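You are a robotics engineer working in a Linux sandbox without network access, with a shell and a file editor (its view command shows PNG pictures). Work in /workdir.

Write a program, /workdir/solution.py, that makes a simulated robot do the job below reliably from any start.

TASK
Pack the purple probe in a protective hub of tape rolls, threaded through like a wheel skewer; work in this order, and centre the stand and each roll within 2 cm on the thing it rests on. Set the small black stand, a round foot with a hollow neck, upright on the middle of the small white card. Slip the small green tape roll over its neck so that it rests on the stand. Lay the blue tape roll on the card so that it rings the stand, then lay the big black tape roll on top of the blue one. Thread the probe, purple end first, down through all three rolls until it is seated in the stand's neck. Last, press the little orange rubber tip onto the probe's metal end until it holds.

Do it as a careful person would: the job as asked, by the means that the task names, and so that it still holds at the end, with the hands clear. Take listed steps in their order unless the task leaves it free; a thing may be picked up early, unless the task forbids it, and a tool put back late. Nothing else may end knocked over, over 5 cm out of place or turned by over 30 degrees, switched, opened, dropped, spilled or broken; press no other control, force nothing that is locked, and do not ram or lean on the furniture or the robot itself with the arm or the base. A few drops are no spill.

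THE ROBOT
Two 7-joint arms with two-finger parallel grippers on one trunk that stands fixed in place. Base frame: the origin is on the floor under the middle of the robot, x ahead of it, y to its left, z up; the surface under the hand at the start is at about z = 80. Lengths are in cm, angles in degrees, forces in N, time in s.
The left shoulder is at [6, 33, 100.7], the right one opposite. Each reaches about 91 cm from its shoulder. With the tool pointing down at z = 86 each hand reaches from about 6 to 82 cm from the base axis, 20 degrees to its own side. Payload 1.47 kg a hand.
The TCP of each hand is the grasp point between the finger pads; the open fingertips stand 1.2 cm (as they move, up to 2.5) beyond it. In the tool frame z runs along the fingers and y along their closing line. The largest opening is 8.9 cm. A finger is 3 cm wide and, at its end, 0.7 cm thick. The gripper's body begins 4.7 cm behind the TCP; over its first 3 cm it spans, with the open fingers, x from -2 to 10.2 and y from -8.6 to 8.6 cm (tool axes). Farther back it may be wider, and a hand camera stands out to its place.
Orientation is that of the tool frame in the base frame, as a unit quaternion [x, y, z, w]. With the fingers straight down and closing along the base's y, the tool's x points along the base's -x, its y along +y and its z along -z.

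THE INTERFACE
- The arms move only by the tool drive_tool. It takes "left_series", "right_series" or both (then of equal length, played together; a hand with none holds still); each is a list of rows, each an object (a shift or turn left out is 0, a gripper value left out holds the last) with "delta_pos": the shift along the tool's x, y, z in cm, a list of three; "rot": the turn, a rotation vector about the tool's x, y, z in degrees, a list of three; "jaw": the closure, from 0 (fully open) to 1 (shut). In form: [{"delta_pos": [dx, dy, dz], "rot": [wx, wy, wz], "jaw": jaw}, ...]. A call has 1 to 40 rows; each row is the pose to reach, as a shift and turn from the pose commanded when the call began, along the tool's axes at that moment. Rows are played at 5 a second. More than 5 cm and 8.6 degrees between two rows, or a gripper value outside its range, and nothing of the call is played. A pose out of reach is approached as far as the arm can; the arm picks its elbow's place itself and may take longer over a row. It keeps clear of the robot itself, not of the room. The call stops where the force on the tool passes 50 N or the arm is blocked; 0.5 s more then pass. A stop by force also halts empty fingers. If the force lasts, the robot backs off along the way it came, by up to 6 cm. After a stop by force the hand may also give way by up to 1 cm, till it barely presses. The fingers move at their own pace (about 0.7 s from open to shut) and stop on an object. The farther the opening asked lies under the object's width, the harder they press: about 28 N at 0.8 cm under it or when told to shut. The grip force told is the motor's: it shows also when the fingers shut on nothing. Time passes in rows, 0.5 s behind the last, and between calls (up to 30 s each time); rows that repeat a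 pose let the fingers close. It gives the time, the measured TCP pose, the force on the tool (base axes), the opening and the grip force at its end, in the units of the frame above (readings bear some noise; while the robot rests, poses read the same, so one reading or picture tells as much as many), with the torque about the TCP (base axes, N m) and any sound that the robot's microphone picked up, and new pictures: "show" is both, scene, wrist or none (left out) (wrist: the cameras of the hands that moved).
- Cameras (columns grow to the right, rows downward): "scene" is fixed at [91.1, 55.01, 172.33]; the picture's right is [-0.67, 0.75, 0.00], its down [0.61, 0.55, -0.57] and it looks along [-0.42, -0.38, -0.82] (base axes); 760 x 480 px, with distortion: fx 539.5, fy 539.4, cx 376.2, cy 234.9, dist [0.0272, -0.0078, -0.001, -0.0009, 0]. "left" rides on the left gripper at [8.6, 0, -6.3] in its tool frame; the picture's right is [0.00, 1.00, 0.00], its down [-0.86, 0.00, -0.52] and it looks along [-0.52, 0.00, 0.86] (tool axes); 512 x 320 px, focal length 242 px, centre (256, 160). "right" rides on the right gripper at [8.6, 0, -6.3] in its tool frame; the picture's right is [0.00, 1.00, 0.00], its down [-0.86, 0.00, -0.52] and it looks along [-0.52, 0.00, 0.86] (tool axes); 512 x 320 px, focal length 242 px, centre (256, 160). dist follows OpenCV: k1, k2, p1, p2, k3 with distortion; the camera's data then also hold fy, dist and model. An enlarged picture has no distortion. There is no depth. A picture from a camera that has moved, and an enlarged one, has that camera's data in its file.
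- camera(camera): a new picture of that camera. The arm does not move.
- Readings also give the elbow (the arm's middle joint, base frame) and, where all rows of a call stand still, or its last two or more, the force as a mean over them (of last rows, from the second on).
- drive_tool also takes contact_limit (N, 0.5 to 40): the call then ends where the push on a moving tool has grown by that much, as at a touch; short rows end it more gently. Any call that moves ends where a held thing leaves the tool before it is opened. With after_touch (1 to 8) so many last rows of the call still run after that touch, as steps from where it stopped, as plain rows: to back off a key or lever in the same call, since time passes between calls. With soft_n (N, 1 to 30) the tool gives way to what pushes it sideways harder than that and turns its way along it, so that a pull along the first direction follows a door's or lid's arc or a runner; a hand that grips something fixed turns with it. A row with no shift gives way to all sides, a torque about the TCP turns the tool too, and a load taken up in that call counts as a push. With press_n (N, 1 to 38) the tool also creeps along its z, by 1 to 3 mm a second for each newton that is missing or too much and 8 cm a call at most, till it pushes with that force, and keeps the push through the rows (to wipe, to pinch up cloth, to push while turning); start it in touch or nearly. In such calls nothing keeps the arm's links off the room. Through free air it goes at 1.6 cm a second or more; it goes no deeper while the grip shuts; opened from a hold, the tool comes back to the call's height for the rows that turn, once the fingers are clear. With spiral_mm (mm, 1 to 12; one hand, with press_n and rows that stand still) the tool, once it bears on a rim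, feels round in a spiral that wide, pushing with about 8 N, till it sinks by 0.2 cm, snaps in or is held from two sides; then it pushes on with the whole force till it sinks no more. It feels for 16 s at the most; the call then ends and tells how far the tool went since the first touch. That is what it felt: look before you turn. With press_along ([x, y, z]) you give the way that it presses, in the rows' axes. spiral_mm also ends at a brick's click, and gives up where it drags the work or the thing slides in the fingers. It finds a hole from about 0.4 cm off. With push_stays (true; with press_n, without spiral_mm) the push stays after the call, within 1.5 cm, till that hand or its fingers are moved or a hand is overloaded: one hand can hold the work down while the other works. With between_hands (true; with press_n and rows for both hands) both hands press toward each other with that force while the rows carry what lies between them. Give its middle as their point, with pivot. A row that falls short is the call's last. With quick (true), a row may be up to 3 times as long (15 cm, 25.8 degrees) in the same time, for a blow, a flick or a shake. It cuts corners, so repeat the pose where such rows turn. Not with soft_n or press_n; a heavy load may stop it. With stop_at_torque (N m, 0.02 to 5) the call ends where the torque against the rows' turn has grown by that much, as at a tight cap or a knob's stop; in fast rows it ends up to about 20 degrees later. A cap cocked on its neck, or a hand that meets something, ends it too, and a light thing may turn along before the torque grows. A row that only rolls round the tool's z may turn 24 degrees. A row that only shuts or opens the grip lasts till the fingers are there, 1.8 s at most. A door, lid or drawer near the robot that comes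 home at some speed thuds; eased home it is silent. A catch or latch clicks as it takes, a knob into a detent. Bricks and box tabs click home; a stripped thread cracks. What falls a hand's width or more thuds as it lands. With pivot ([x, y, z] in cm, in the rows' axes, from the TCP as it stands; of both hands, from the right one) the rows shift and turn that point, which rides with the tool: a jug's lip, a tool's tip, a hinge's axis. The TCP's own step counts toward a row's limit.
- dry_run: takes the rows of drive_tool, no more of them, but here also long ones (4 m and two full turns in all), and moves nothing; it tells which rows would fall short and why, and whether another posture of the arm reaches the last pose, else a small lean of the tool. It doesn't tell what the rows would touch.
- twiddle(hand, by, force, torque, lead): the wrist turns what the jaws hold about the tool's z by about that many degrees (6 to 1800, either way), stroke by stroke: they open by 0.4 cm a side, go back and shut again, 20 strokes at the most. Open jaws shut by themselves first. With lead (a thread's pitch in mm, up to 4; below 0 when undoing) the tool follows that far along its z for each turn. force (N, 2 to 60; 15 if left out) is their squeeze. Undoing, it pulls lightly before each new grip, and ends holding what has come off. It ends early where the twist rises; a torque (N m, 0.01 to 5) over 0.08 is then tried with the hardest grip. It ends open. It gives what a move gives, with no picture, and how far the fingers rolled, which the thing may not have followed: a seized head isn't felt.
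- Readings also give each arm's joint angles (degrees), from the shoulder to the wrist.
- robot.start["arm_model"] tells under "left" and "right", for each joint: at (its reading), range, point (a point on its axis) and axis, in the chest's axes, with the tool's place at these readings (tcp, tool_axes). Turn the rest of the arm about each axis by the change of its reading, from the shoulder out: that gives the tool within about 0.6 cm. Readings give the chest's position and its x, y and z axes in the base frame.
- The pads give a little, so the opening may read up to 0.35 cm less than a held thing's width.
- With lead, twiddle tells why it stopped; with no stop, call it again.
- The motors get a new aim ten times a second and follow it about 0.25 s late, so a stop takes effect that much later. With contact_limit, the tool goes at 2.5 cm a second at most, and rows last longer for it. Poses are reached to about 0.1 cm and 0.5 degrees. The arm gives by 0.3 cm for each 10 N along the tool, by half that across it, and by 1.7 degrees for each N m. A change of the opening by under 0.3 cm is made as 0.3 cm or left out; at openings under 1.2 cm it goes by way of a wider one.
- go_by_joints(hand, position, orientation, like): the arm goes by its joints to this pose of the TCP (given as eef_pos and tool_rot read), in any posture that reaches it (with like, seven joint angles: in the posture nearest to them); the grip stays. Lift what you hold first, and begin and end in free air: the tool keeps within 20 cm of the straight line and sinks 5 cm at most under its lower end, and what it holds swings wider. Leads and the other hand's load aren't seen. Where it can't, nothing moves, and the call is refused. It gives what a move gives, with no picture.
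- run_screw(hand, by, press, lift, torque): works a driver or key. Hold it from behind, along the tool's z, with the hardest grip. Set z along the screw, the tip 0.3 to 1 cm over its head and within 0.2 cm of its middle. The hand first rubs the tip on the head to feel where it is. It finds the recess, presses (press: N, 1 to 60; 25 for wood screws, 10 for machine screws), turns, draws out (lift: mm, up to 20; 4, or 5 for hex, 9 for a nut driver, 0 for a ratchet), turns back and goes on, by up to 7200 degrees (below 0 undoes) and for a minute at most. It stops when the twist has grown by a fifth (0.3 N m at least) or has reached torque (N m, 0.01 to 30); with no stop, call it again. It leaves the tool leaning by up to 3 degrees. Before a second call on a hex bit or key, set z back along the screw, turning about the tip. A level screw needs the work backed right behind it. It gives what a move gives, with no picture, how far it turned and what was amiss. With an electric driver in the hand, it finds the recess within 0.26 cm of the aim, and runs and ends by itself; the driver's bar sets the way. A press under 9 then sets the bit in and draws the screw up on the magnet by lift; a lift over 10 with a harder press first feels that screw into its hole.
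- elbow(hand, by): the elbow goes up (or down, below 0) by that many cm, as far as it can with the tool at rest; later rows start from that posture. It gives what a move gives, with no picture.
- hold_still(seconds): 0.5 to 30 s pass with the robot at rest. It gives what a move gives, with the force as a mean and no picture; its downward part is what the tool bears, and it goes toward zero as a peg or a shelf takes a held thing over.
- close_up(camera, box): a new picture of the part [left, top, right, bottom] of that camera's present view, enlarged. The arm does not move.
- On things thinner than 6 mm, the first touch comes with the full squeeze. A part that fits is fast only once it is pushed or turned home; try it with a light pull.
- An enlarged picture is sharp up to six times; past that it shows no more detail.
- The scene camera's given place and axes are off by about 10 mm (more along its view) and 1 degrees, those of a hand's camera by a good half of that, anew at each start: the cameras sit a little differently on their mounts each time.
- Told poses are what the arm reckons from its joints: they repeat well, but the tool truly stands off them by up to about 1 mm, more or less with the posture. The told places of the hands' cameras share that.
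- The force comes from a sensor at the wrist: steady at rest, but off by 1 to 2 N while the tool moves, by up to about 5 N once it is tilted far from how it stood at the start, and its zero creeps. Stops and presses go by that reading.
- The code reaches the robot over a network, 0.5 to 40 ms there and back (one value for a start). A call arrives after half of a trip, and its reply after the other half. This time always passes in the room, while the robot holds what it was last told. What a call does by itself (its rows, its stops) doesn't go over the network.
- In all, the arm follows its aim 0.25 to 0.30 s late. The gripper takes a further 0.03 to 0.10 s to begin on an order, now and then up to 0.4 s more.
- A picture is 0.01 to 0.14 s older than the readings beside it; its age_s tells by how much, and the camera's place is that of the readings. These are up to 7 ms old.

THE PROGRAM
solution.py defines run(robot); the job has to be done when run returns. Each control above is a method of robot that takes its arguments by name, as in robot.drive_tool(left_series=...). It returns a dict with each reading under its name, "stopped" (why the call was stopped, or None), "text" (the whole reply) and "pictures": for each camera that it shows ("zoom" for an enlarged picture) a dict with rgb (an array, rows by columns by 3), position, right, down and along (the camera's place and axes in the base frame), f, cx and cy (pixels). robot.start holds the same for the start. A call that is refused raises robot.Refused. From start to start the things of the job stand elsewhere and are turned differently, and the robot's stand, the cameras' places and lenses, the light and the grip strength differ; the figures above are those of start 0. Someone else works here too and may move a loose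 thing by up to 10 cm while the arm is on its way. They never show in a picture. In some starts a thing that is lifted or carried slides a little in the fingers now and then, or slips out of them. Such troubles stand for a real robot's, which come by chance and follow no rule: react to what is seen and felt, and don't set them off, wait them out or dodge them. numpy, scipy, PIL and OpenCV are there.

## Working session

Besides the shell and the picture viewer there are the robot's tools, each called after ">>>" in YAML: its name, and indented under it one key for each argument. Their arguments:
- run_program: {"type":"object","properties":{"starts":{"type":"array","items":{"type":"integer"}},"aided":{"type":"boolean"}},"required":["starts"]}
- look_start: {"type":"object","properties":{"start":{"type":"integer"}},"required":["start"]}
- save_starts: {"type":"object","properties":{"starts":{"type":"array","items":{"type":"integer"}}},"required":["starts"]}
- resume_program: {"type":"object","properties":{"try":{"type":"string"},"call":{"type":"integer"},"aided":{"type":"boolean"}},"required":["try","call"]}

Start 0 reads:
time_s: 0.0
left_eef_pos: [34.1, 19.31, 111.09]
left_tool_rot: [-0.002, 1.0, 0.0, 0.0]
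left_force: [0.0, 0.0, 0.0]
left_wrist_torque: [0.0, 0.0, 0.0]
left_width: 8.88
left_grip_force: 0.1
left_joint angles: [63.8, -35.9, -25.2, 121.4, -14.5, 91.8, -137.4]
left_elbow: [2.11, 45.99, 127.19]
right_eef_pos: [38.31, -8.27, 113.69]
right_tool_rot: [0.0, 1.0, 0.0, 0.001]
right_force: [0.0, 0.0, 0.0]
right_wrist_torque: [0.0, 0.0, 0.0]
right_width: 8.88
right_grip_force: 0.1
right_joint angles: [42.5, -12.4, -4.4, 102.1, -1.0, 90.2, -141.7]
right_elbow: [5.38, -34.1, 130.39]
chest position: [0.01, 0.0, 100.7]
chest axes: [[1.0, 0.0, 0.0], [0.0, 1.0, 0.0], [0.0, 0.0, 1.0]]
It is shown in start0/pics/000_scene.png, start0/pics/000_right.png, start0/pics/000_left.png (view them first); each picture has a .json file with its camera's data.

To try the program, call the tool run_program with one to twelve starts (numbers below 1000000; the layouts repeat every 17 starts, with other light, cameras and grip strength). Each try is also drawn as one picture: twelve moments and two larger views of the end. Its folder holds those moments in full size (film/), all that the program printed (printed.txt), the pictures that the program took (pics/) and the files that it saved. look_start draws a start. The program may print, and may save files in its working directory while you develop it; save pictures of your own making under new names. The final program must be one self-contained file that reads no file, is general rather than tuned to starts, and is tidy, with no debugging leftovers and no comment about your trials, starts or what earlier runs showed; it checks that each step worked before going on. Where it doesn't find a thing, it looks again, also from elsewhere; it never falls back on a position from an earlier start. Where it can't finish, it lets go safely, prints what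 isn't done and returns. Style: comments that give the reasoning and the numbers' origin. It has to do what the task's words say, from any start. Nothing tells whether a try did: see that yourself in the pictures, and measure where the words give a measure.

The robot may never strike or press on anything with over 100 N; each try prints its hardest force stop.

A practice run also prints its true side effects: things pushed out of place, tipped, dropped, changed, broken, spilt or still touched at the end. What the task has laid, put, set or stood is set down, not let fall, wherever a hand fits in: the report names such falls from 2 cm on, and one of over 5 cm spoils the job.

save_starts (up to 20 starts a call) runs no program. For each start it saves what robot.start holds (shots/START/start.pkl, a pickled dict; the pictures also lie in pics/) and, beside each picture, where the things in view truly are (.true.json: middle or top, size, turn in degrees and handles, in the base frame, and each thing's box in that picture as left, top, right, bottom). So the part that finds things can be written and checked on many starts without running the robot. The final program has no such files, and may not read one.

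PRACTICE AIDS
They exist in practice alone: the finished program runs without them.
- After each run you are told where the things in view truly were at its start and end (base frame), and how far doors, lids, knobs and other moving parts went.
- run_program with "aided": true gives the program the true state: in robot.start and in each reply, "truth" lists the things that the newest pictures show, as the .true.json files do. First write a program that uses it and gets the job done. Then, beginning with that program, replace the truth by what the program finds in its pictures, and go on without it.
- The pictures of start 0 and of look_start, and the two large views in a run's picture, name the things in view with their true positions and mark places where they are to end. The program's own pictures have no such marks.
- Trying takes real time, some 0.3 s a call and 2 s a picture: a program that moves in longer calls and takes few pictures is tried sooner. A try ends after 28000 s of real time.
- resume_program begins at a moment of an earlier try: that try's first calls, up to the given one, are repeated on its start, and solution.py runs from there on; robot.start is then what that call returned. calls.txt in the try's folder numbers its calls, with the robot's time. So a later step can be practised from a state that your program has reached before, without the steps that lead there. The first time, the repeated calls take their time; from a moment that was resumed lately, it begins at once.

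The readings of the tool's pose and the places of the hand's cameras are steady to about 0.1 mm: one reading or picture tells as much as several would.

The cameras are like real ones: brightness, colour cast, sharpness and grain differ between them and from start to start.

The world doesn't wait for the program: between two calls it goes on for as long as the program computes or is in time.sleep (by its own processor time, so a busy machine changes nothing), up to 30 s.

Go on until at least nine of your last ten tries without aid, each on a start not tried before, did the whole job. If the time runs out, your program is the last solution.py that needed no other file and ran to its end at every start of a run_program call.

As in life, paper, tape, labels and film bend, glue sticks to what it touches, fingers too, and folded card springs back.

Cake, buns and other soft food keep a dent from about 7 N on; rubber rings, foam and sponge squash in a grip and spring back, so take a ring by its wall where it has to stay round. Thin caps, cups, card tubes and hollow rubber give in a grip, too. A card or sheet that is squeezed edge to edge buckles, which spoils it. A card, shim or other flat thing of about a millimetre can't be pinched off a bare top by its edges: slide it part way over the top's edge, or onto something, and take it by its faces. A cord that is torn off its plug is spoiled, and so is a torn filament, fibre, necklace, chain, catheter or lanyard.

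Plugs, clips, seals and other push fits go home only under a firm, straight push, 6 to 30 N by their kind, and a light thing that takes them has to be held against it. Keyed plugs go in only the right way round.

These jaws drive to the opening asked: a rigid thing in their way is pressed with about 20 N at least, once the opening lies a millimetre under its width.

```bash
cd /workdir; ls -laR . | head -50; cat start0/pics/*.json; nproc; python3 -c "import cv2, scipy, numpy; print(cv2.__version__, scipy.__version__, numpy.__version__)"
```

```text
.:
total 16
drwxr-xr-x  4 agent agent 4096 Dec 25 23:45 .
drwxr-xr-x 22 root  root  4096 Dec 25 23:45 ..
drwxr-xr-x  2 agent agent 4096 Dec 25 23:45 pics
drwxr-xr-x  3 agent agent 4096 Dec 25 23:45 start0

./pics:
total 8
drwxr-xr-x 2 agent agent 4096 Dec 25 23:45 .
drwxr-xr-x 4 agent agent 4096 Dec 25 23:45 ..

./start0:
total 12
drwxr-xr-x 3 agent agent 4096 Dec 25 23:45 .
drwxr-xr-x 4 agent agent 4096 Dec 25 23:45 ..
drwxr-xr-x 2 agent agent 4096 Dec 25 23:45 pics

./start0/pics:
total 940
drwxr-xr-x 2 agent agent   4096 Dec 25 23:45 .
drwxr-xr-x 3 agent agent   4096 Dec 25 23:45 ..
-rw-r--r-- 1 agent agent    192 Jan  1  1970 000_left.json
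-rw-r--r-- 1 agent agent 211298 Jan  1  1970 000_left.png
-rw-r--r-- 1 agent agent    192 Jan  1  1970 000_right.json
-rw-r--r-- 1 agent agent 229929 Jan  1  1970 000_right.png
-rw-r--r-- 1 agent agent    271 Jan  1  1970 000_scene.json
-rw-r--r-- 1 agent agent 492869 Jan  1  1970 000_scene.png
{"position": [25.5, 19.29, 117.46], "right": [-0.0023, 1.0, 0.0015], "down": [0.8555, 0.0011, 0.5178], "along": [0.5178, 0.0025, -0.8555], "f": 242.4, "cx": 256.0, "cy": 160.0, "age_s": 0.048}{"position": [29.68, -8.4, 119.98], "right": [0.0004, 1.0, 0.0016], "down": [0.8548, -0.0012, 0.5191], "along": [0.5191, 0.0011, -0.8548], "f": 242.4, "cx": 256.0, "cy": 160.0, "age_s": 0.037}{"position": [91.1, 55.01, 172.33], "right": [-0.6665, 0.7455, 0.0], "down": [0.6125, 0.5476, -0.57], "along": [-0.425, -0.3799, -0.8216], "f": 539.5, "cx": 376.2, "cy": 234.9, "fy": 539.4, "dist": [0.0272, -0.0078, -0.001, -0.0009, 0], "model": "radial", "age_s": 0.038}2
4.12.0 1.16.1 2.3.5
```

View /workdir/start0/pics/000_scene.png

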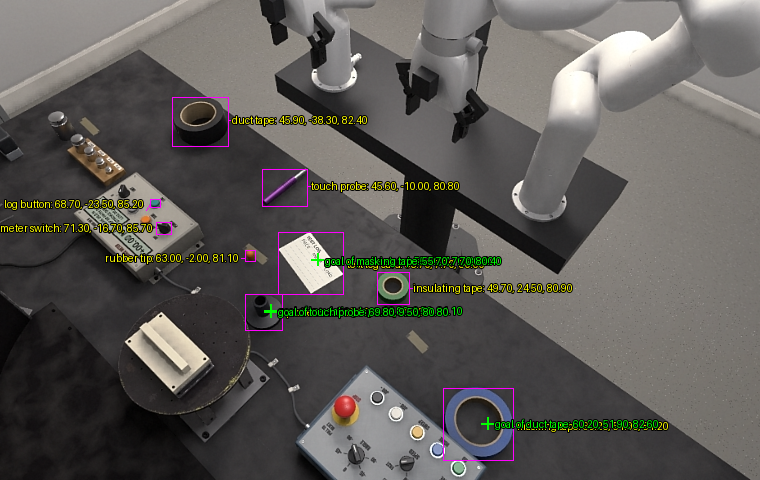

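View /workdir/start0/pics/000_right.png

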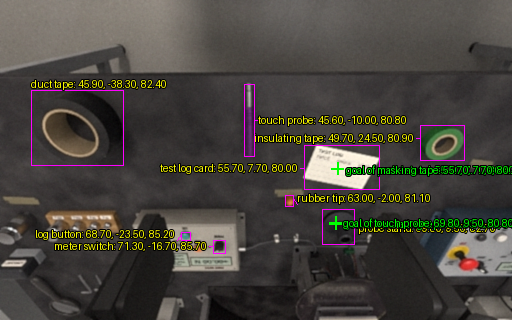

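View /workdir/start0/pics/000_left.png

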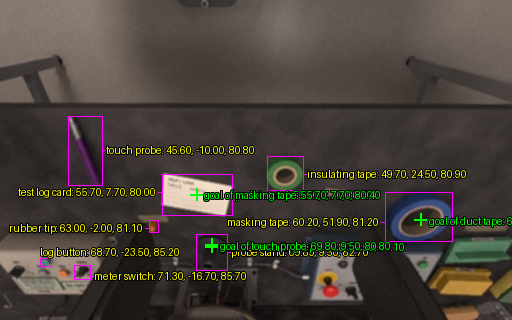

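>>> save_starts:
  starts: [0,1,2,3,4,5,6,7,8,9,10,11,12,13,14,15,16]

```text
shots/0: start.pkl, pics/000_scene.true.json, pics/000_right.true.json, pics/000_left.true.json
shots/1: start.pkl, pics/000_scene.true.json, pics/000_right.true.json, pics/000_left.true.json
shots/2: start.pkl, pics/000_scene.true.json, pics/000_right.true.json, pics/000_left.true.json
shots/3: start.pkl, pics/000_scene.true.json, pics/000_right.true.json, pics/000_left.true.json
shots/4: start.pkl, pics/000_scene.true.json, pics/000_right.true.json, pics/000_left.true.json
shots/5: start.pkl, pics/000_scene.true.json, pics/000_right.true.json, pics/000_left.true.json
shots/6: start.pkl, pics/000_scene.true.json, pics/000_right.true.json, pics/000_left.true.json
shots/7: start.pkl, pics/000_scene.true.json, pics/000_right.true.json, pics/000_left.true.json
shots/8: start.pkl, pics/000_scene.true.json, pics/000_right.true.json, pics/000_left.true.json
shots/9: start.pkl, pics/000_scene.true.json, pics/000_right.true.json, pics/000_left.true.json
shots/10: start.pkl, pics/000_scene.true.json, pics/000_right.true.json, pics/000_left.true.json
shots/11: start.pkl, pics/000_scene.true.json, pics/000_right.true.json, pics/000_left.true.json
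shots/12: start.pkl, pics/000_scene.true.json, pics/000_right.true.json, pics/000_left.true.json
shots/13: start.pkl, pics/000_scene.true.json, pics/000_right.true.json, pics/000_left.true.json
shots/14: start.pkl, pics/000_scene.true.json, pics/000_right.true.json, pics/000_left.true.json
shots/15: start.pkl, pics/000_scene.true.json, pics/000_right.true.json, pics/000_left.true.json
shots/16: start.pkl, pics/000_scene.true.json, pics/000_right.true.json, pics/000_left.true.json
```

```bash
cd /workdir; ls -R shots/0; cat shots/0/pics/000_scene.true.json; echo; python3 -c "
import pickle
d=pickle.load(open('shots/0/start.pkl','rb'))
for k,v in d.items():
    if k=='pictures':
        for c,p in v.items(): print(c,{a:(b if a!='rgb' else b.shape) for a,b in p.items()})
    else: print(k,repr(v))
"
```

```text
shots/0:
pics
start.pkl

shots/0/pics:
000_left.json
000_left.png
000_left.true.json
000_right.json
000_right.png
000_right.true.json
000_scene.json
000_scene.png
000_scene.true.json
{"time_s": 0.0, "things": [{"name": "probe stand", "centre": [69.8, 9.5, 82.7], "size": [6.8, 6.8, 5.5], "yaw": -131.0, "tilt": 0, "foot_top_z": [80.0, 85.5], "box": [245, 294, 282, 330]}, {"name": "test log card", "centre": [55.7, 7.7, 80.0], "size": [12.7, 7.6, 0.1], "yaw": 77.0, "tilt": 0, "foot_top_z": [80.0, 80.1], "box": [278, 232, 343, 294]}, {"name": "insulating tape", "centre": [49.7, 24.5, 80.9], "size": [6.2, 6.2, 1.9], "yaw": 8.0, "tilt": 0, "foot_top_z": [80.0, 81.9], "box": [377, 272, 409, 304]}, {"name": "masking tape", "centre": [60.2, 51.9, 81.2], "size": [11.2, 11.2, 2.5], "yaw": -163.0, "tilt": 0, "foot_top_z": [80.0, 82.5], "box": [443, 388, 513, 460]}, {"name": "duct tape", "centre": [45.9, -38.3, 82.4], "size": [11.5, 11.5, 4.8], "yaw": 58.0, "tilt": 0, "foot_top_z":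 [80.0, 84.8], "box": [172, 97, 228, 146]}, {"name": "touch probe", "centre": [45.6, -10.0, 80.8], "size": [1.6, 1.6, 12.8], "yaw": -90.0, "tilt": 90, "foot_top_z": [80.0, 81.6], "box": [262, 169, 307, 206]}, {"name": "probe stand well", "top": [69.8, 9.5, 80.8], "size": [2.0, 2.0], "yaw": -131.0}, {"name": "rubber tip", "centre": [63.0, -2.0, 81.1], "size": [1.6, 1.6, 2.2], "yaw": -90.0, "tilt": 0, "foot_top_z": [80.0, 82.2], "box": [245, 250, 255, 261]}, {"name": "meter switch", "centre": [71.3, -16.7, 85.7], "handles": [[71.3, -16.7, 86.2]], "moves": "turns", "axis": [0.0, 0.0, -1.0], "pivot": [71.3, -16.7, 84.8], "now": 60.0, "shut_open": [0.0, 60.0], "box": [156, 222, 171, 234]}, {"name": "log button", "centre": [68.7, -23.5, 85.2], "handles": [[68.7, -23.5, 85.6]], "moves": "slides", "axis": [0.0, 0.0, -1.0], "now": -0.0, "shut_open": [0.0, 0.4], "box": [150, 199, 160, 207]}]}
stopped None
text 'time_s: 0.0\nleft_eef_pos: [34.1, 19.31, 111.09]\nleft_tool_rot: [-0.002, 1.0, 0.0, 0.0]\nleft_force: [0.0, 0.0, 0.0]\nleft_wrist_torque: [0.0, 0.0, 0.0]\nleft_width: 8.88\nleft_grip_force: 0.1\nleft_joint angles: [63.8, -35.9, -25.2, 121.4, -14.5, 91.8, -137.4]\nleft_elbow: [2.11, 45.99, 127.19]\nright_eef_pos: [38.31, -8.27, 113.69]\nright_tool_rot: [0.0, 1.0, 0.0, 0.001]\nright_force: [0.0, 0.0, 0.0]\nright_wrist_torque: [0.0, 0.0, 0.0]\nright_width: 8.88\nright_grip_force: 0.1\nright_joint angles: [42.5, -12.4, -4.4, 102.1, -1.0, 90.2, -141.7]\nright_elbow: [5.38, -34.1, 130.39]\nchest position: [0.01, 0.0, 100.7]\nchest axes: [[1.0, 0.0, 0.0], [0.0, 1.0, 0.0], [0.0, 0.0, 1.0]]'
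time_s 0.0
left_eef_pos [34.1, 19.31, 111.09]
left_tool_rot [-0.002, 1.0, 0.0, 0.0]
left_force [0.0, 0.0, 0.0]
left_wrist_torque [0.0, 0.0, 0.0]
left_width 8.88
left_grip_force 0.1
left_joint angles [63.8, -35.9, -25.2, 121.4, -14.5, 91.8, -137.4]
left_elbow [2.11, 45.99, 127.19]
right_eef_pos [38.31, -8.27, 113.69]
right_tool_rot [0.0, 1.0, 0.0, 0.001]
right_force [0.0, 0.0, 0.0]
right_wrist_torque [0.0, 0.0, 0.0]
right_width 8.88
right_grip_force 0.1
right_joint angles [42.5, -12.4, -4.4, 102.1, -1.0, 90.2, -141.7]
right_elbow [5.38, -34.1, 130.39]
chest position [0.01, 0.0, 100.7]
chest axes [[1.0, 0.0, 0.0], [0.0, 1.0, 0.0], [0.0, 0.0, 1.0]]
scene {'position': array([ 91.1 ,  55.01, 172.33]), 'right': array([-0.6665,  0.7455,  0.    ]), 'down': array([ 0.6125,  0.5476, -0.57  ]), 'along': array([-0.425 , -0.3799, -0.8216]), 'f': 539.5, 'cx': 376.2, 'cy': 234.9, 'fy': 539.4, 'dist': array([ 0.0272, -0.0078, -0.001 , -0.0009,  0.    ]), 'model': 'radial', 'age_s': 0.038, 'rgb': (480, 760, 3)}
right {'position': array([ 29.68,  -8.4 , 119.98]), 'right': array([4.0e-04, 1.0e+00, 1.6e-03]), 'down': array([ 0.8548, -0.0012,  0.5191]), 'along': array([ 0.5191,  0.0011, -0.8548]), 'f': 242.4, 'cx': 256.0, 'cy': 160.0, 'age_s': 0.037, 'rgb': (320, 512, 3)}
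left {'position': array([ 25.5 ,  19.29, 117.46]), 'right': array([-0.0023,  1.    ,  0.0015]), 'down': array([0.8555, 0.0011, 0.5178]), 'along': array([ 0.5178,  0.0025, -0.8555]), 'f': 242.4, 'cx': 256.0, 'cy': 160.0, 'age_s': 0.048, 'rgb': (320, 512, 3)}
arm_model {'left': {'at': [63.75, -35.92, -25.17, 121.45, -14.48, 91.77, -137.38], 'range': [[-175.0, 175.0], [-116.0, 118.0], [-175.0, 175.0], [-3.0, 181.0], [-175.0, 175.0], [-95.0, 178.0], [-175.0, 175.0]], 'point': [[6.0, 33.0, 0.0], [6.0, 33.0, 0.0], [-1.6, 48.42, 23.73], [2.1, 45.95, 26.52], [28.49, 24.42, 35.06], [28.49, 24.42, 35.06], [34.1, 19.29, 25.36]], 'axis': [[0.0, 0.0, -1.0], [0.8969, 0.4423, 0.0], [0.2594, -0.5261, -0.8099], [0.6594, 0.7092, -0.2495], [-0.7373, 0.6749, -0.0304], [0.6752, 0.7377, 0.0004], [0.0, -0.0006, 1.0]], 'slides': [False, False, False, False, False, False, False], 'tcp': [34.1, 19.3, 10.38], 'tool_axes': [[-1.0, -0.0026, 0.0], [-0.0026, 1.0, 0.0006], [0.0, 0.0006, -1.0]]}, 'right': {'at': [42.55, -12.44, -4.36, 102.11, -0.96, 90.22, -141.7], 'range': [[-175.0, 175.0], [-116.0, 118.0], [-175.0, 175.0], [-3.0, 181.0], [-175.0, 175.0], [-95.0, 178.0], [-175.0, 175.0]], 'point': [[6.0, -33.0, 0.0], [6.0, -33.0, 0.0], [1.35, -37.27, 28.61], [5.39, -34.11, 29.74], [32.32, -13.01, 37.67], [32.32, -13.01, 37.67], [38.29, -8.3, 27.98]], 'axis': [[0.0, 0.0, 1.0], [-0.6762, 0.7367, 0.0], [-0.1587, -0.1457, 0.9765], [-0.6195, 0.7848, 0.0164], [0.7849, 0.6196, 0.0052], [-0.6196, 0.785, -0.0003], [0.0013, 0.0006, -1.0]], 'slides': [False, False, False, False, False, False, False], 'tcp': [38.31, -8.29, 13.0], 'tool_axes': [[-1.0, 0.0002, -0.0013], [0.0002, 1.0, 0.0006], [0.0013, 0.0006, -1.0]]}}
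```

```bash
cd /workdir; python3 -c "
import json
for s in range(17):
    T={}
    for c in ['scene','left','right']:
        for t in json.load(open(f'shots/{s}/pics/000_{c}.true.json'))['things']:
            T.setdefault(t['name'],t)
    sc=[t['name'] for t in json.load(open(f'shots/{s}/pics/000_scene.true.json'))['things']]
    print('start',s)
    for n,t in T.items():
        print('   ',n, t.get('centre',t.get('top')), t.get('size'), t.get('yaw'), t.get('tilt'), '' if n in sc else 'NOT IN SCENE')
"
python3 -c "
import cv2, numpy as np
for g in range(0,17,4):
    ims=[cv2.imread(f'/workdir/shots/{s}/pics/000_scene.png') for s in range(g,min(g+4,17))]
    while len(ims)<4: ims.append(ims[0]*0)
    cv2.imwrite(f'/workdir/pics/m{g}.png',np.vstack([np.hstack(ims[:2]),np.hstack(ims[2:])]))
"
```

```text
start 0
    probe stand [69.8, 9.5, 82.7] [6.8, 6.8, 5.5] -131.0 0 
    test log card [55.7, 7.7, 80.0] [12.7, 7.6, 0.1] 77.0 0 
    insulating tape [49.7, 24.5, 80.9] [6.2, 6.2, 1.9] 8.0 0 
    masking tape [60.2, 51.9, 81.2] [11.2, 11.2, 2.5] -163.0 0 
    duct tape [45.9, -38.3, 82.4] [11.5, 11.5, 4.8] 58.0 0 
    touch probe [45.6, -10.0, 80.8] [1.6, 1.6, 12.8] -90.0 90 
    probe stand well [69.8, 9.5, 80.8] [2.0, 2.0] -131.0 None 
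    rubber tip [63.0, -2.0, 81.1] [1.6, 1.6, 2.2] -90.0 0 
    meter switch [71.3, -16.7, 85.7] None None None 
    log button [68.7, -23.5, 85.2] None None None 
start 1
    probe stand [57.3, 3.0, 82.7] [6.8, 6.8, 5.5] -107.0 0 
    test log card [47.8, -10.4, 80.0] [12.7, 7.6, 0.1] 160.0 0 
    insulating tape [38.9, 8.6, 80.9] [6.2, 6.2, 1.9] -64.0 0 
    masking tape [51.0, 20.3, 81.2] [11.2, 11.2, 2.5] 100.0 0 
    duct tape [49.0, -53.9, 82.4] [11.5, 11.5, 4.8] -165.0 0 
    touch probe [40.6, -20.0, 80.8] [1.6, 1.6, 12.8] -90.0 90 
    probe stand well [57.3, 3.0, 80.8] [2.0, 2.0] -107.0 None 
    rubber tip [58.0, -12.0, 81.1] [1.6, 1.6, 2.2] -90.0 0 
    meter switch [66.3, -26.7, 85.7] None None None 
    log button [63.7, -33.5, 85.2] None None None 
    plus jog button [64.2, 27.3, 85.6] None None None 
    stop knob [69.3, 24.9, 87.9] None None None 
    minus jog button [64.2, 31.3, 85.6] None None None 
    tare button [67.5, -31.3, 85.2] None None None 
    clear button [67.5, -35.7, 85.2] None None None 
start 2
    probe stand [72.5, 26.4, 82.8] [6.8, 6.8, 5.5] 88.0 1 
    test log card [44.8, 9.5, 80.0] [12.7, 7.6, 0.1] -179.0 0 
    insulating tape [62.5, 11.2, 80.9] [6.2, 6.2, 1.9] -23.0 0 
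    masking tape [49.4, 27.8, 81.2] [11.2, 11.2, 2.5] 111.0 0 
    duct tape [45.7, -44.0, 82.4] [11.5, 11.5, 4.8] -84.0 0 
    touch probe [45.6, -10.0, 80.8] [1.6, 1.6, 12.8] -90.0 90 
    probe stand well [72.6, 26.4, 80.9] [2.0, 2.0] 88.0 None 
    plus jog button [69.2, 37.3, 85.6] None None None 
    minus jog button [69.2, 41.3, 85.6] None None None 
    sweep button [69.2, 45.7, 85.6] None None None 
    stop knob [74.3, 34.9, 87.9] None None None 
    rubber tip [63.0, -2.0, 81.1] [1.6, 1.6, 2.2] -90.0 0 
    home button [69.2, 49.7, 85.6] None None None 
    go button [69.2, 53.7, 85.6] None None None 
    speed dial [73.9, 47.3, 86.1] None None None 
    log button [68.7, -23.5, 85.2] None None None 
start 3
    probe stand [61.9, 7.3, 82.7] [6.8, 6.8, 5.5] 26.0 0 
    test log card [39.9, -3.5, 80.0] [12.7, 7.6, 0.1] 28.0 0 
    insulating tape [38.7, 9.3, 80.9] [6.2, 6.2, 1.9] 133.0 0 
    masking tape [54.2, 35.9, 81.2] [11.2, 11.2, 2.5] 4.0 0 
    duct tape [43.7, -39.3, 82.4] [11.5, 11.5, 4.8] -167.0 0 
    touch probe [40.6, -15.0, 80.8] [1.6, 1.6, 12.8] -90.0 90 
    probe stand well [61.9, 7.3, 80.8] [2.0, 2.0] 26.0 None 
    plus jog button [64.2, 32.3, 85.6] None None None 
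    minus jog button [64.2, 36.3, 85.6] None None None 
    stop knob [69.3, 29.9, 87.9] None None None 
    rubber tip [58.0, -7.0, 81.1] [1.6, 1.6, 2.2] -90.0 0 
    home button [64.2, 44.7, 85.6] None None None 
    meter switch [66.3, -21.7, 85.7] None None None 
    angle dial [73.1, 35.7, 86.1] None None None 
    log button [63.7, -28.5, 85.2] None None None 
    go button [64.2, 48.7, 85.6] None None None 
start 4
    probe stand [63.0, 12.7, 82.7] [6.8, 6.8, 5.5] -65.0 0 
    test log card [46.6, 4.4, 80.0] [12.7, 7.6, 0.1] 108.0 0 
    insulating tape [55.6, 28.4, 80.9] [6.2, 6.2, 1.9] -40.0 0 
    masking tape [49.6, 43.9, 81.2] [11.2, 11.2, 2.5] -132.0 0 
    duct tape [48.5, -19.3, 82.4] [11.5, 11.5, 4.8] -82.0 0 
    touch probe [40.6, -10.0, 80.8] [1.6, 1.6, 12.8] -90.0 90 
    probe stand well [63.0, 12.7, 80.8] [2.0, 2.0] -65.0 None 
    meter switch [66.3, -16.7, 85.7] None None None 
    rubber tip [58.0, -2.0, 81.1] [1.6, 1.6, 2.2] -90.0 0 
    log button [63.7, -23.5, 85.2] None None None 
    tare button [67.5, -21.3, 85.2] None None None 
    plus jog button [64.2, 37.3, 85.6] None None None 
    minus jog button [64.2, 41.3, 85.6] None None None 
    clear button [67.5, -25.7, 85.2] None None None 
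    stop knob [69.3, 34.9, 87.9] None None None 
    sweep button [64.2, 45.7, 85.6] None None None 
start 5
    probe stand [69.5, -1.4, 82.7] [6.8, 6.8, 5.5] 80.0 0 
    test log card [51.6, 3.2, 80.0] [12.7, 7.6, 0.1] -73.0 0 
    insulating tape [62.0, 26.2, 80.9] [6.2, 6.2, 1.9] 18.0 0 
    masking tape [47.5, 18.0, 81.2] [11.2, 11.2, 2.5] -102.0 0 
    duct tape [47.7, -31.5, 82.4] [11.5, 11.5, 4.8] -128.0 0 
    touch probe [45.6, -20.0, 80.8] [1.6, 1.6, 12.8] -90.0 90 
    probe stand well [69.5, -1.4, 80.8] [2.0, 2.0] 80.0 None 
    rubber tip [63.0, -12.0, 81.1] [1.6, 1.6, 2.2] -90.0 0 
    meter switch [71.3, -26.7, 85.7] None None None 
    log button [68.7, -33.5, 85.2] None None None 
    tare button [72.5, -31.3, 85.2] None None None 
    clear button [72.5, -35.7, 85.2] None None None 
    unit dial [71.3, -40.3, 85.7] None None None 
    plus jog button [69.2, 27.3, 85.6] None None None 
    minus jog button [69.2, 31.3, 85.6] None None None 
    stop knob [74.3, 24.9, 87.9] None None None 
start 6
    probe stand [66.1, 2.2, 82.7] [6.8, 6.8, 5.5] 19.0 0 
    test log card [44.3, -7.4, 80.0] [12.7, 7.6, 0.1] -172.0 0 
    insulating tape [48.5, 12.3, 80.9] [6.2, 6.2, 1.9] 50.0 0 
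    masking tape [50.6, 27.4, 81.2] [11.2, 11.2, 2.5] 67.0 0 
    duct tape [38.9, -46.9, 82.4] [11.5, 11.5, 4.8] 94.0 0 
    touch probe [40.6, -15.0, 80.8] [1.6, 1.6, 12.8] -90.0 90 
    probe stand well [66.1, 2.2, 80.8] [2.0, 2.0] 19.0 None 
    rubber tip [58.0, -7.0, 81.1] [1.6, 1.6, 2.2] -90.0 0 
    meter switch [66.3, -21.7, 85.7] None None None 
    log button [63.7, -28.5, 85.2] None None None 
    plus jog button [64.2, 32.3, 85.6] None None None 
    tare button [67.5, -26.3, 85.2] None None None 
    clear button [67.5, -30.7, 85.2] None None None 
    minus jog button [64.2, 36.3, 85.6] None None None 
    stop knob [69.3, 29.9, 87.9] None None None 
    unit dial [66.3, -35.3, 85.7] None None None 
start 7
    probe stand [62.0, 6.7, 82.7] [6.8, 6.8, 5.5] 70.0 0 
    test log card [41.4, -2.7, 80.0] [12.7, 7.6, 0.1] -73.0 0 
    insulating tape [46.2, 16.0, 80.9] [6.2, 6.2, 1.9] -137.0 0 
    masking tape [44.0, 35.7, 81.2] [11.2, 11.2, 2.5] 147.0 0 
    duct tape [50.1, -46.1, 82.4] [11.5, 11.5, 4.8] -144.0 0 
    touch probe [40.6, -20.0, 80.8] [1.6, 1.6, 12.8] -90.0 90 
    probe stand well [62.0, 6.7, 80.8] [2.0, 2.0] 70.0 None 
    plus jog button [64.2, 27.3, 85.6] None None None 
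    minus jog button [64.2, 31.3, 85.6] None None None 
    sweep button [64.2, 35.7, 85.6] None None None 
    stop knob [69.3, 24.9, 87.9] None None None 
    rubber tip [58.0, -12.0, 81.1] [1.6, 1.6, 2.2] -90.0 0 
    speed dial [68.9, 37.3, 86.1] None None None 
    angle dial [73.1, 30.7, 86.1] None None None 
    meter switch [66.3, -26.7, 85.7] None None None 
    log button [63.7, -33.5, 85.2] None None None 
start 8
    probe stand [75.1, -7.0, 82.7] [6.8, 6.8, 5.5] 80.0 0 
    test log card [56.0, 23.0, 80.0] [12.7, 7.6, 0.1] 97.0 0 
    insulating tape [56.2, 12.5, 80.9] [6.2, 6.2, 1.9] -169.0 0 
    masking tape [51.2, 43.7, 81.2] [11.2, 11.2, 2.5] 15.0 0 
    duct tape [53.8, -44.5, 82.4] [11.5, 11.5, 4.8] -139.0 0 
    touch probe [50.6, -10.0, 80.8] [1.6, 1.6, 12.8] -90.0 90 
    probe stand well [75.1, -7.0, 80.8] [2.0, 2.0] 80.0 None 
    rubber tip [68.0, -2.0, 81.1] [1.6, 1.6, 2.2] -90.0 0 
start 9
    probe stand [66.8, 2.8, 82.7] [6.8, 6.8, 5.5] -78.0 0 
    test log card [44.8, 9.9, 80.0] [12.7, 7.6, 0.1] 121.0 0 
    insulating tape [53.6, 37.5, 80.9] [6.2, 6.2, 1.9] -33.0 0 
    masking tape [38.4, 48.5, 81.2] [11.2, 11.2, 2.5] 101.0 0 
    duct tape [50.0, -43.6, 82.4] [11.5, 11.5, 4.8] 119.0 0 
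    touch probe [40.6, -15.0, 80.8] [1.6, 1.6, 12.8] -90.0 90 
    probe stand well [66.8, 2.8, 80.8] [2.0, 2.0] -78.0 None 
    rubber tip [58.0, -7.0, 81.1] [1.6, 1.6, 2.2] -90.0 0 
    plus jog button [64.2, 32.3, 85.6] None None None 
    meter switch [66.3, -21.7, 85.7] None None None 
    minus jog button [64.2, 36.3, 85.6] None None None 
    stop knob [69.3, 29.9, 87.9] None None None 
    log button [63.7, -28.5, 85.2] None None None 
    sweep button [64.2, 40.7, 85.6] None None None 
    tare button [67.5, -26.3, 85.2] None None None 
    home button [64.2, 44.7, 85.6] None None None 
start 10
    probe stand [69.1, -4.1, 82.7] [6.8, 6.8, 5.5] -85.0 0 
    test log card [50.0, 6.7, 80.0] [12.7, 7.6, 0.1] 163.0 0 
    insulating tape [61.0, 24.1, 80.9] [6.2, 6.2, 1.9] 174.0 0 
    masking tape [60.4, 39.8, 81.2] [11.2, 11.2, 2.5] -41.0 0 
    duct tape [45.3, -28.6, 82.4] [11.5, 11.5, 4.8] 91.0 0 
    touch probe [45.6, -10.0, 80.8] [1.6, 1.6, 12.8] -90.0 90 
    probe stand well [69.1, -4.1, 80.8] [2.0, 2.0] -85.0 None 
    log button [68.7, -23.5, 85.2] None None None 
    meter switch [71.3, -16.7, 85.7] None None None 
    rubber tip [63.0, -2.0, 81.1] [1.6, 1.6, 2.2] -90.0 0 
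    tare button [72.5, -21.3, 85.2] None None None 
    unit dial [71.3, -30.3, 85.7] None None None 
    clear button [72.5, -25.7, 85.2] None None None 
    20 g test weight [69.0, -41.3, 81.9] [1.3, 1.3, 2.1] -90.0 0 
    50 g test weight [69.0, -44.1, 82.2] [1.8, 1.8, 2.8] -90.0 0 
start 11
    probe stand [65.4, 11.2, 82.7] [6.8, 6.8, 5.5] 25.0 0 
    test log card [49.3, 12.9, 80.0] [12.7, 7.6, 0.1] 113.0 0 
    insulating tape [51.7, 27.4, 80.9] [6.2, 6.2, 1.9] 19.0 0 
    masking tape [54.6, 41.7, 81.2] [11.2, 11.2, 2.5] -151.0 0 
    duct tape [43.0, -26.0, 82.4] [11.5, 11.5, 4.8] -174.0 0 
    touch probe [45.6, -15.0, 80.8] [1.6, 1.6, 12.8] -90.0 90 
    probe stand well [65.4, 11.2, 80.8] [2.0, 2.0] 25.0 None 
    rubber tip [63.0, -7.0, 81.1] [1.6, 1.6, 2.2] -90.0 0 
    meter switch [71.3, -21.7, 85.7] None None None 
    log button [68.7, -28.5, 85.2] None None None 
    plus jog button [69.2, 32.3, 85.6] None None None 
    tare button [72.5, -26.3, 85.2] None None None 
    minus jog button [69.2, 36.3, 85.6] None None None 
    clear button [72.5, -30.7, 85.2] None None None 
    sweep button [69.2, 40.7, 85.6] None None None 
    stop knob [74.3, 29.9, 87.9] None None None 
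start 12
    probe stand [67.3, 3.0, 82.7] [6.8, 6.8, 5.5] -66.0 0 
    test log card [49.8, 12.8, 80.0] [12.7, 7.6, 0.1] -133.0 0 
    insulating tape [65.0, 15.6, 80.9] [6.2, 6.2, 1.9] -104.0 0 
    masking tape [53.7, 50.0, 81.2] [11.2, 11.2, 2.5] 68.0 0 
    duct tape [54.4, -41.6, 82.4] [11.5, 11.5, 4.8] -105.0 0 
    touch probe [50.6, -15.0, 80.8] [1.6, 1.6, 12.8] -90.0 90 
    probe stand well [67.3, 3.0, 80.8] [2.0, 2.0] -66.0 None 
    rubber tip [68.0, -7.0, 81.1] [1.6, 1.6, 2.2] -90.0 0 
    log button [73.7, -28.5, 85.2] None None None 
    meter switch [76.3, -21.7, 85.7] None None None 
    tare button [77.5, -26.3, 85.2] None None None 
    clear button [77.5, -30.7, 85.2] None None None 
    unit dial [76.3, -35.3, 85.7] None None None 
start 13
    probe stand [71.5, -0.3, 82.7] [6.8, 6.8, 5.5] 135.0 0 
    test log card [53.0, -4.8, 80.0] [12.7, 7.6, 0.1] 51.0 0 
    insulating tape [57.2, 11.3, 80.9] [6.2, 6.2, 1.9] -84.0 0 
    masking tape [57.5, 42.7, 81.2] [11.2, 11.2, 2.5] 77.0 0 
    duct tape [56.7, -39.1, 82.4] [11.5, 11.5, 4.8] -18.0 0 
    touch probe [45.6, -20.0, 80.8] [1.6, 1.6, 12.8] -90.0 90 
    probe stand well [71.5, -0.3, 80.8] [2.0, 2.0] 135.0 None 
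    rubber tip [63.0, -12.0, 81.1] [1.6, 1.6, 2.2] -90.0 0 
    plus jog button [69.2, 27.3, 85.6] None None None 
    minus jog button [69.2, 31.3, 85.6] None None None 
    meter switch [71.3, -26.7, 85.7] None None None 
    stop knob [74.3, 24.9, 87.9] None None None 
    log button [68.7, -33.5, 85.2] None None None 
    sweep button [69.2, 35.7, 85.6] None None None 
    tare button [72.5, -31.3, 85.2] None None None 
    home button [69.2, 39.7, 85.6] None None None 
start 14
    probe stand [70.4, 4.5, 82.7] [6.8, 6.8, 5.5] -111.0 0 
    test log card [47.1, 4.8, 80.0] [12.7, 7.6, 0.1] 170.0 0 
    insulating tape [57.9, 17.4, 80.9] [6.2, 6.2, 1.9] -24.0 0 
    masking tape [54.3, 32.1, 81.2] [11.2, 11.2, 2.5] -44.0 0 
    duct tape [52.1, -36.7, 82.4] [11.5, 11.5, 4.8] 45.0 0 
    touch probe [45.6, -15.0, 80.8] [1.6, 1.6, 12.8] -90.0 90 
    probe stand well [70.4, 4.5, 80.8] [2.0, 2.0] -111.0 None 
    rubber tip [63.0, -7.0, 81.1] [1.6, 1.6, 2.2] -90.0 0 
    log button [68.7, -28.5, 85.2] None None None 
    meter switch [71.3, -21.7, 85.7] None None None 
start 15
    probe stand [76.4, 7.5, 82.7] [6.8, 6.8, 5.5] 11.0 0 
    test log card [50.7, 18.1, 80.0] [12.7, 7.6, 0.1] 47.0 0 
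    insulating tape [48.9, 3.0, 80.9] [6.2, 6.2, 1.9] 66.0 0 
    masking tape [58.4, 36.5, 81.2] [11.2, 11.2, 2.5] -29.0 0 
    duct tape [59.9, -44.7, 82.4] [11.5, 11.5, 4.8] -157.0 0 
    touch probe [50.6, -15.0, 80.8] [1.6, 1.6, 12.8] -90.0 90 
    probe stand well [76.4, 7.5, 80.8] [2.0, 2.0] 11.0 None 
    rubber tip [68.0, -7.0, 81.1] [1.6, 1.6, 2.2] -90.0 0 
    plus jog button [74.2, 32.3, 85.6] None None None 
    minus jog button [74.2, 36.3, 85.6] None None None 
    stop knob [79.3, 29.9, 87.9] None None None 
    sweep button [74.2, 40.7, 85.6] None None None 
start 16
    probe stand [75.1, 5.5, 82.7] [6.8, 6.8, 5.5] -130.0 0 
    test log card [54.2, 17.6, 80.0] [12.7, 7.6, 0.1] -113.0 0 
    insulating tape [64.6, 42.5, 80.9] [6.2, 6.2, 1.9] 93.0 0 
    masking tape [68.7, 19.9, 81.2] [11.2, 11.2, 2.5] 75.0 0 
    duct tape [53.0, -44.6, 82.4] [11.5, 11.5, 4.8] 162.0 0 
    touch probe [50.6, -10.0, 80.8] [1.6, 1.6, 12.8] -90.0 90 
    probe stand well [75.1, 5.5, 80.8] [2.0, 2.0] -130.0 None 
    rubber tip [68.0, -2.0, 81.1] [1.6, 1.6, 2.2] -90.0 0 
    log button [73.7, -23.5, 85.2] None None None 
    meter switch [76.3, -16.7, 85.7] None None None 
    tare button [77.5, -21.3, 85.2] None None None 
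    clear button [77.5, -25.7, 85.2] None None None 
    unit dial [76.3, -30.3, 85.7] None None None 
    plus jog button [74.2, 37.3, 85.6] None None None 
    minus jog button [74.2, 41.3, 85.6] None None None 
    stop knob [79.3, 34.9, 87.9] None None None 
```

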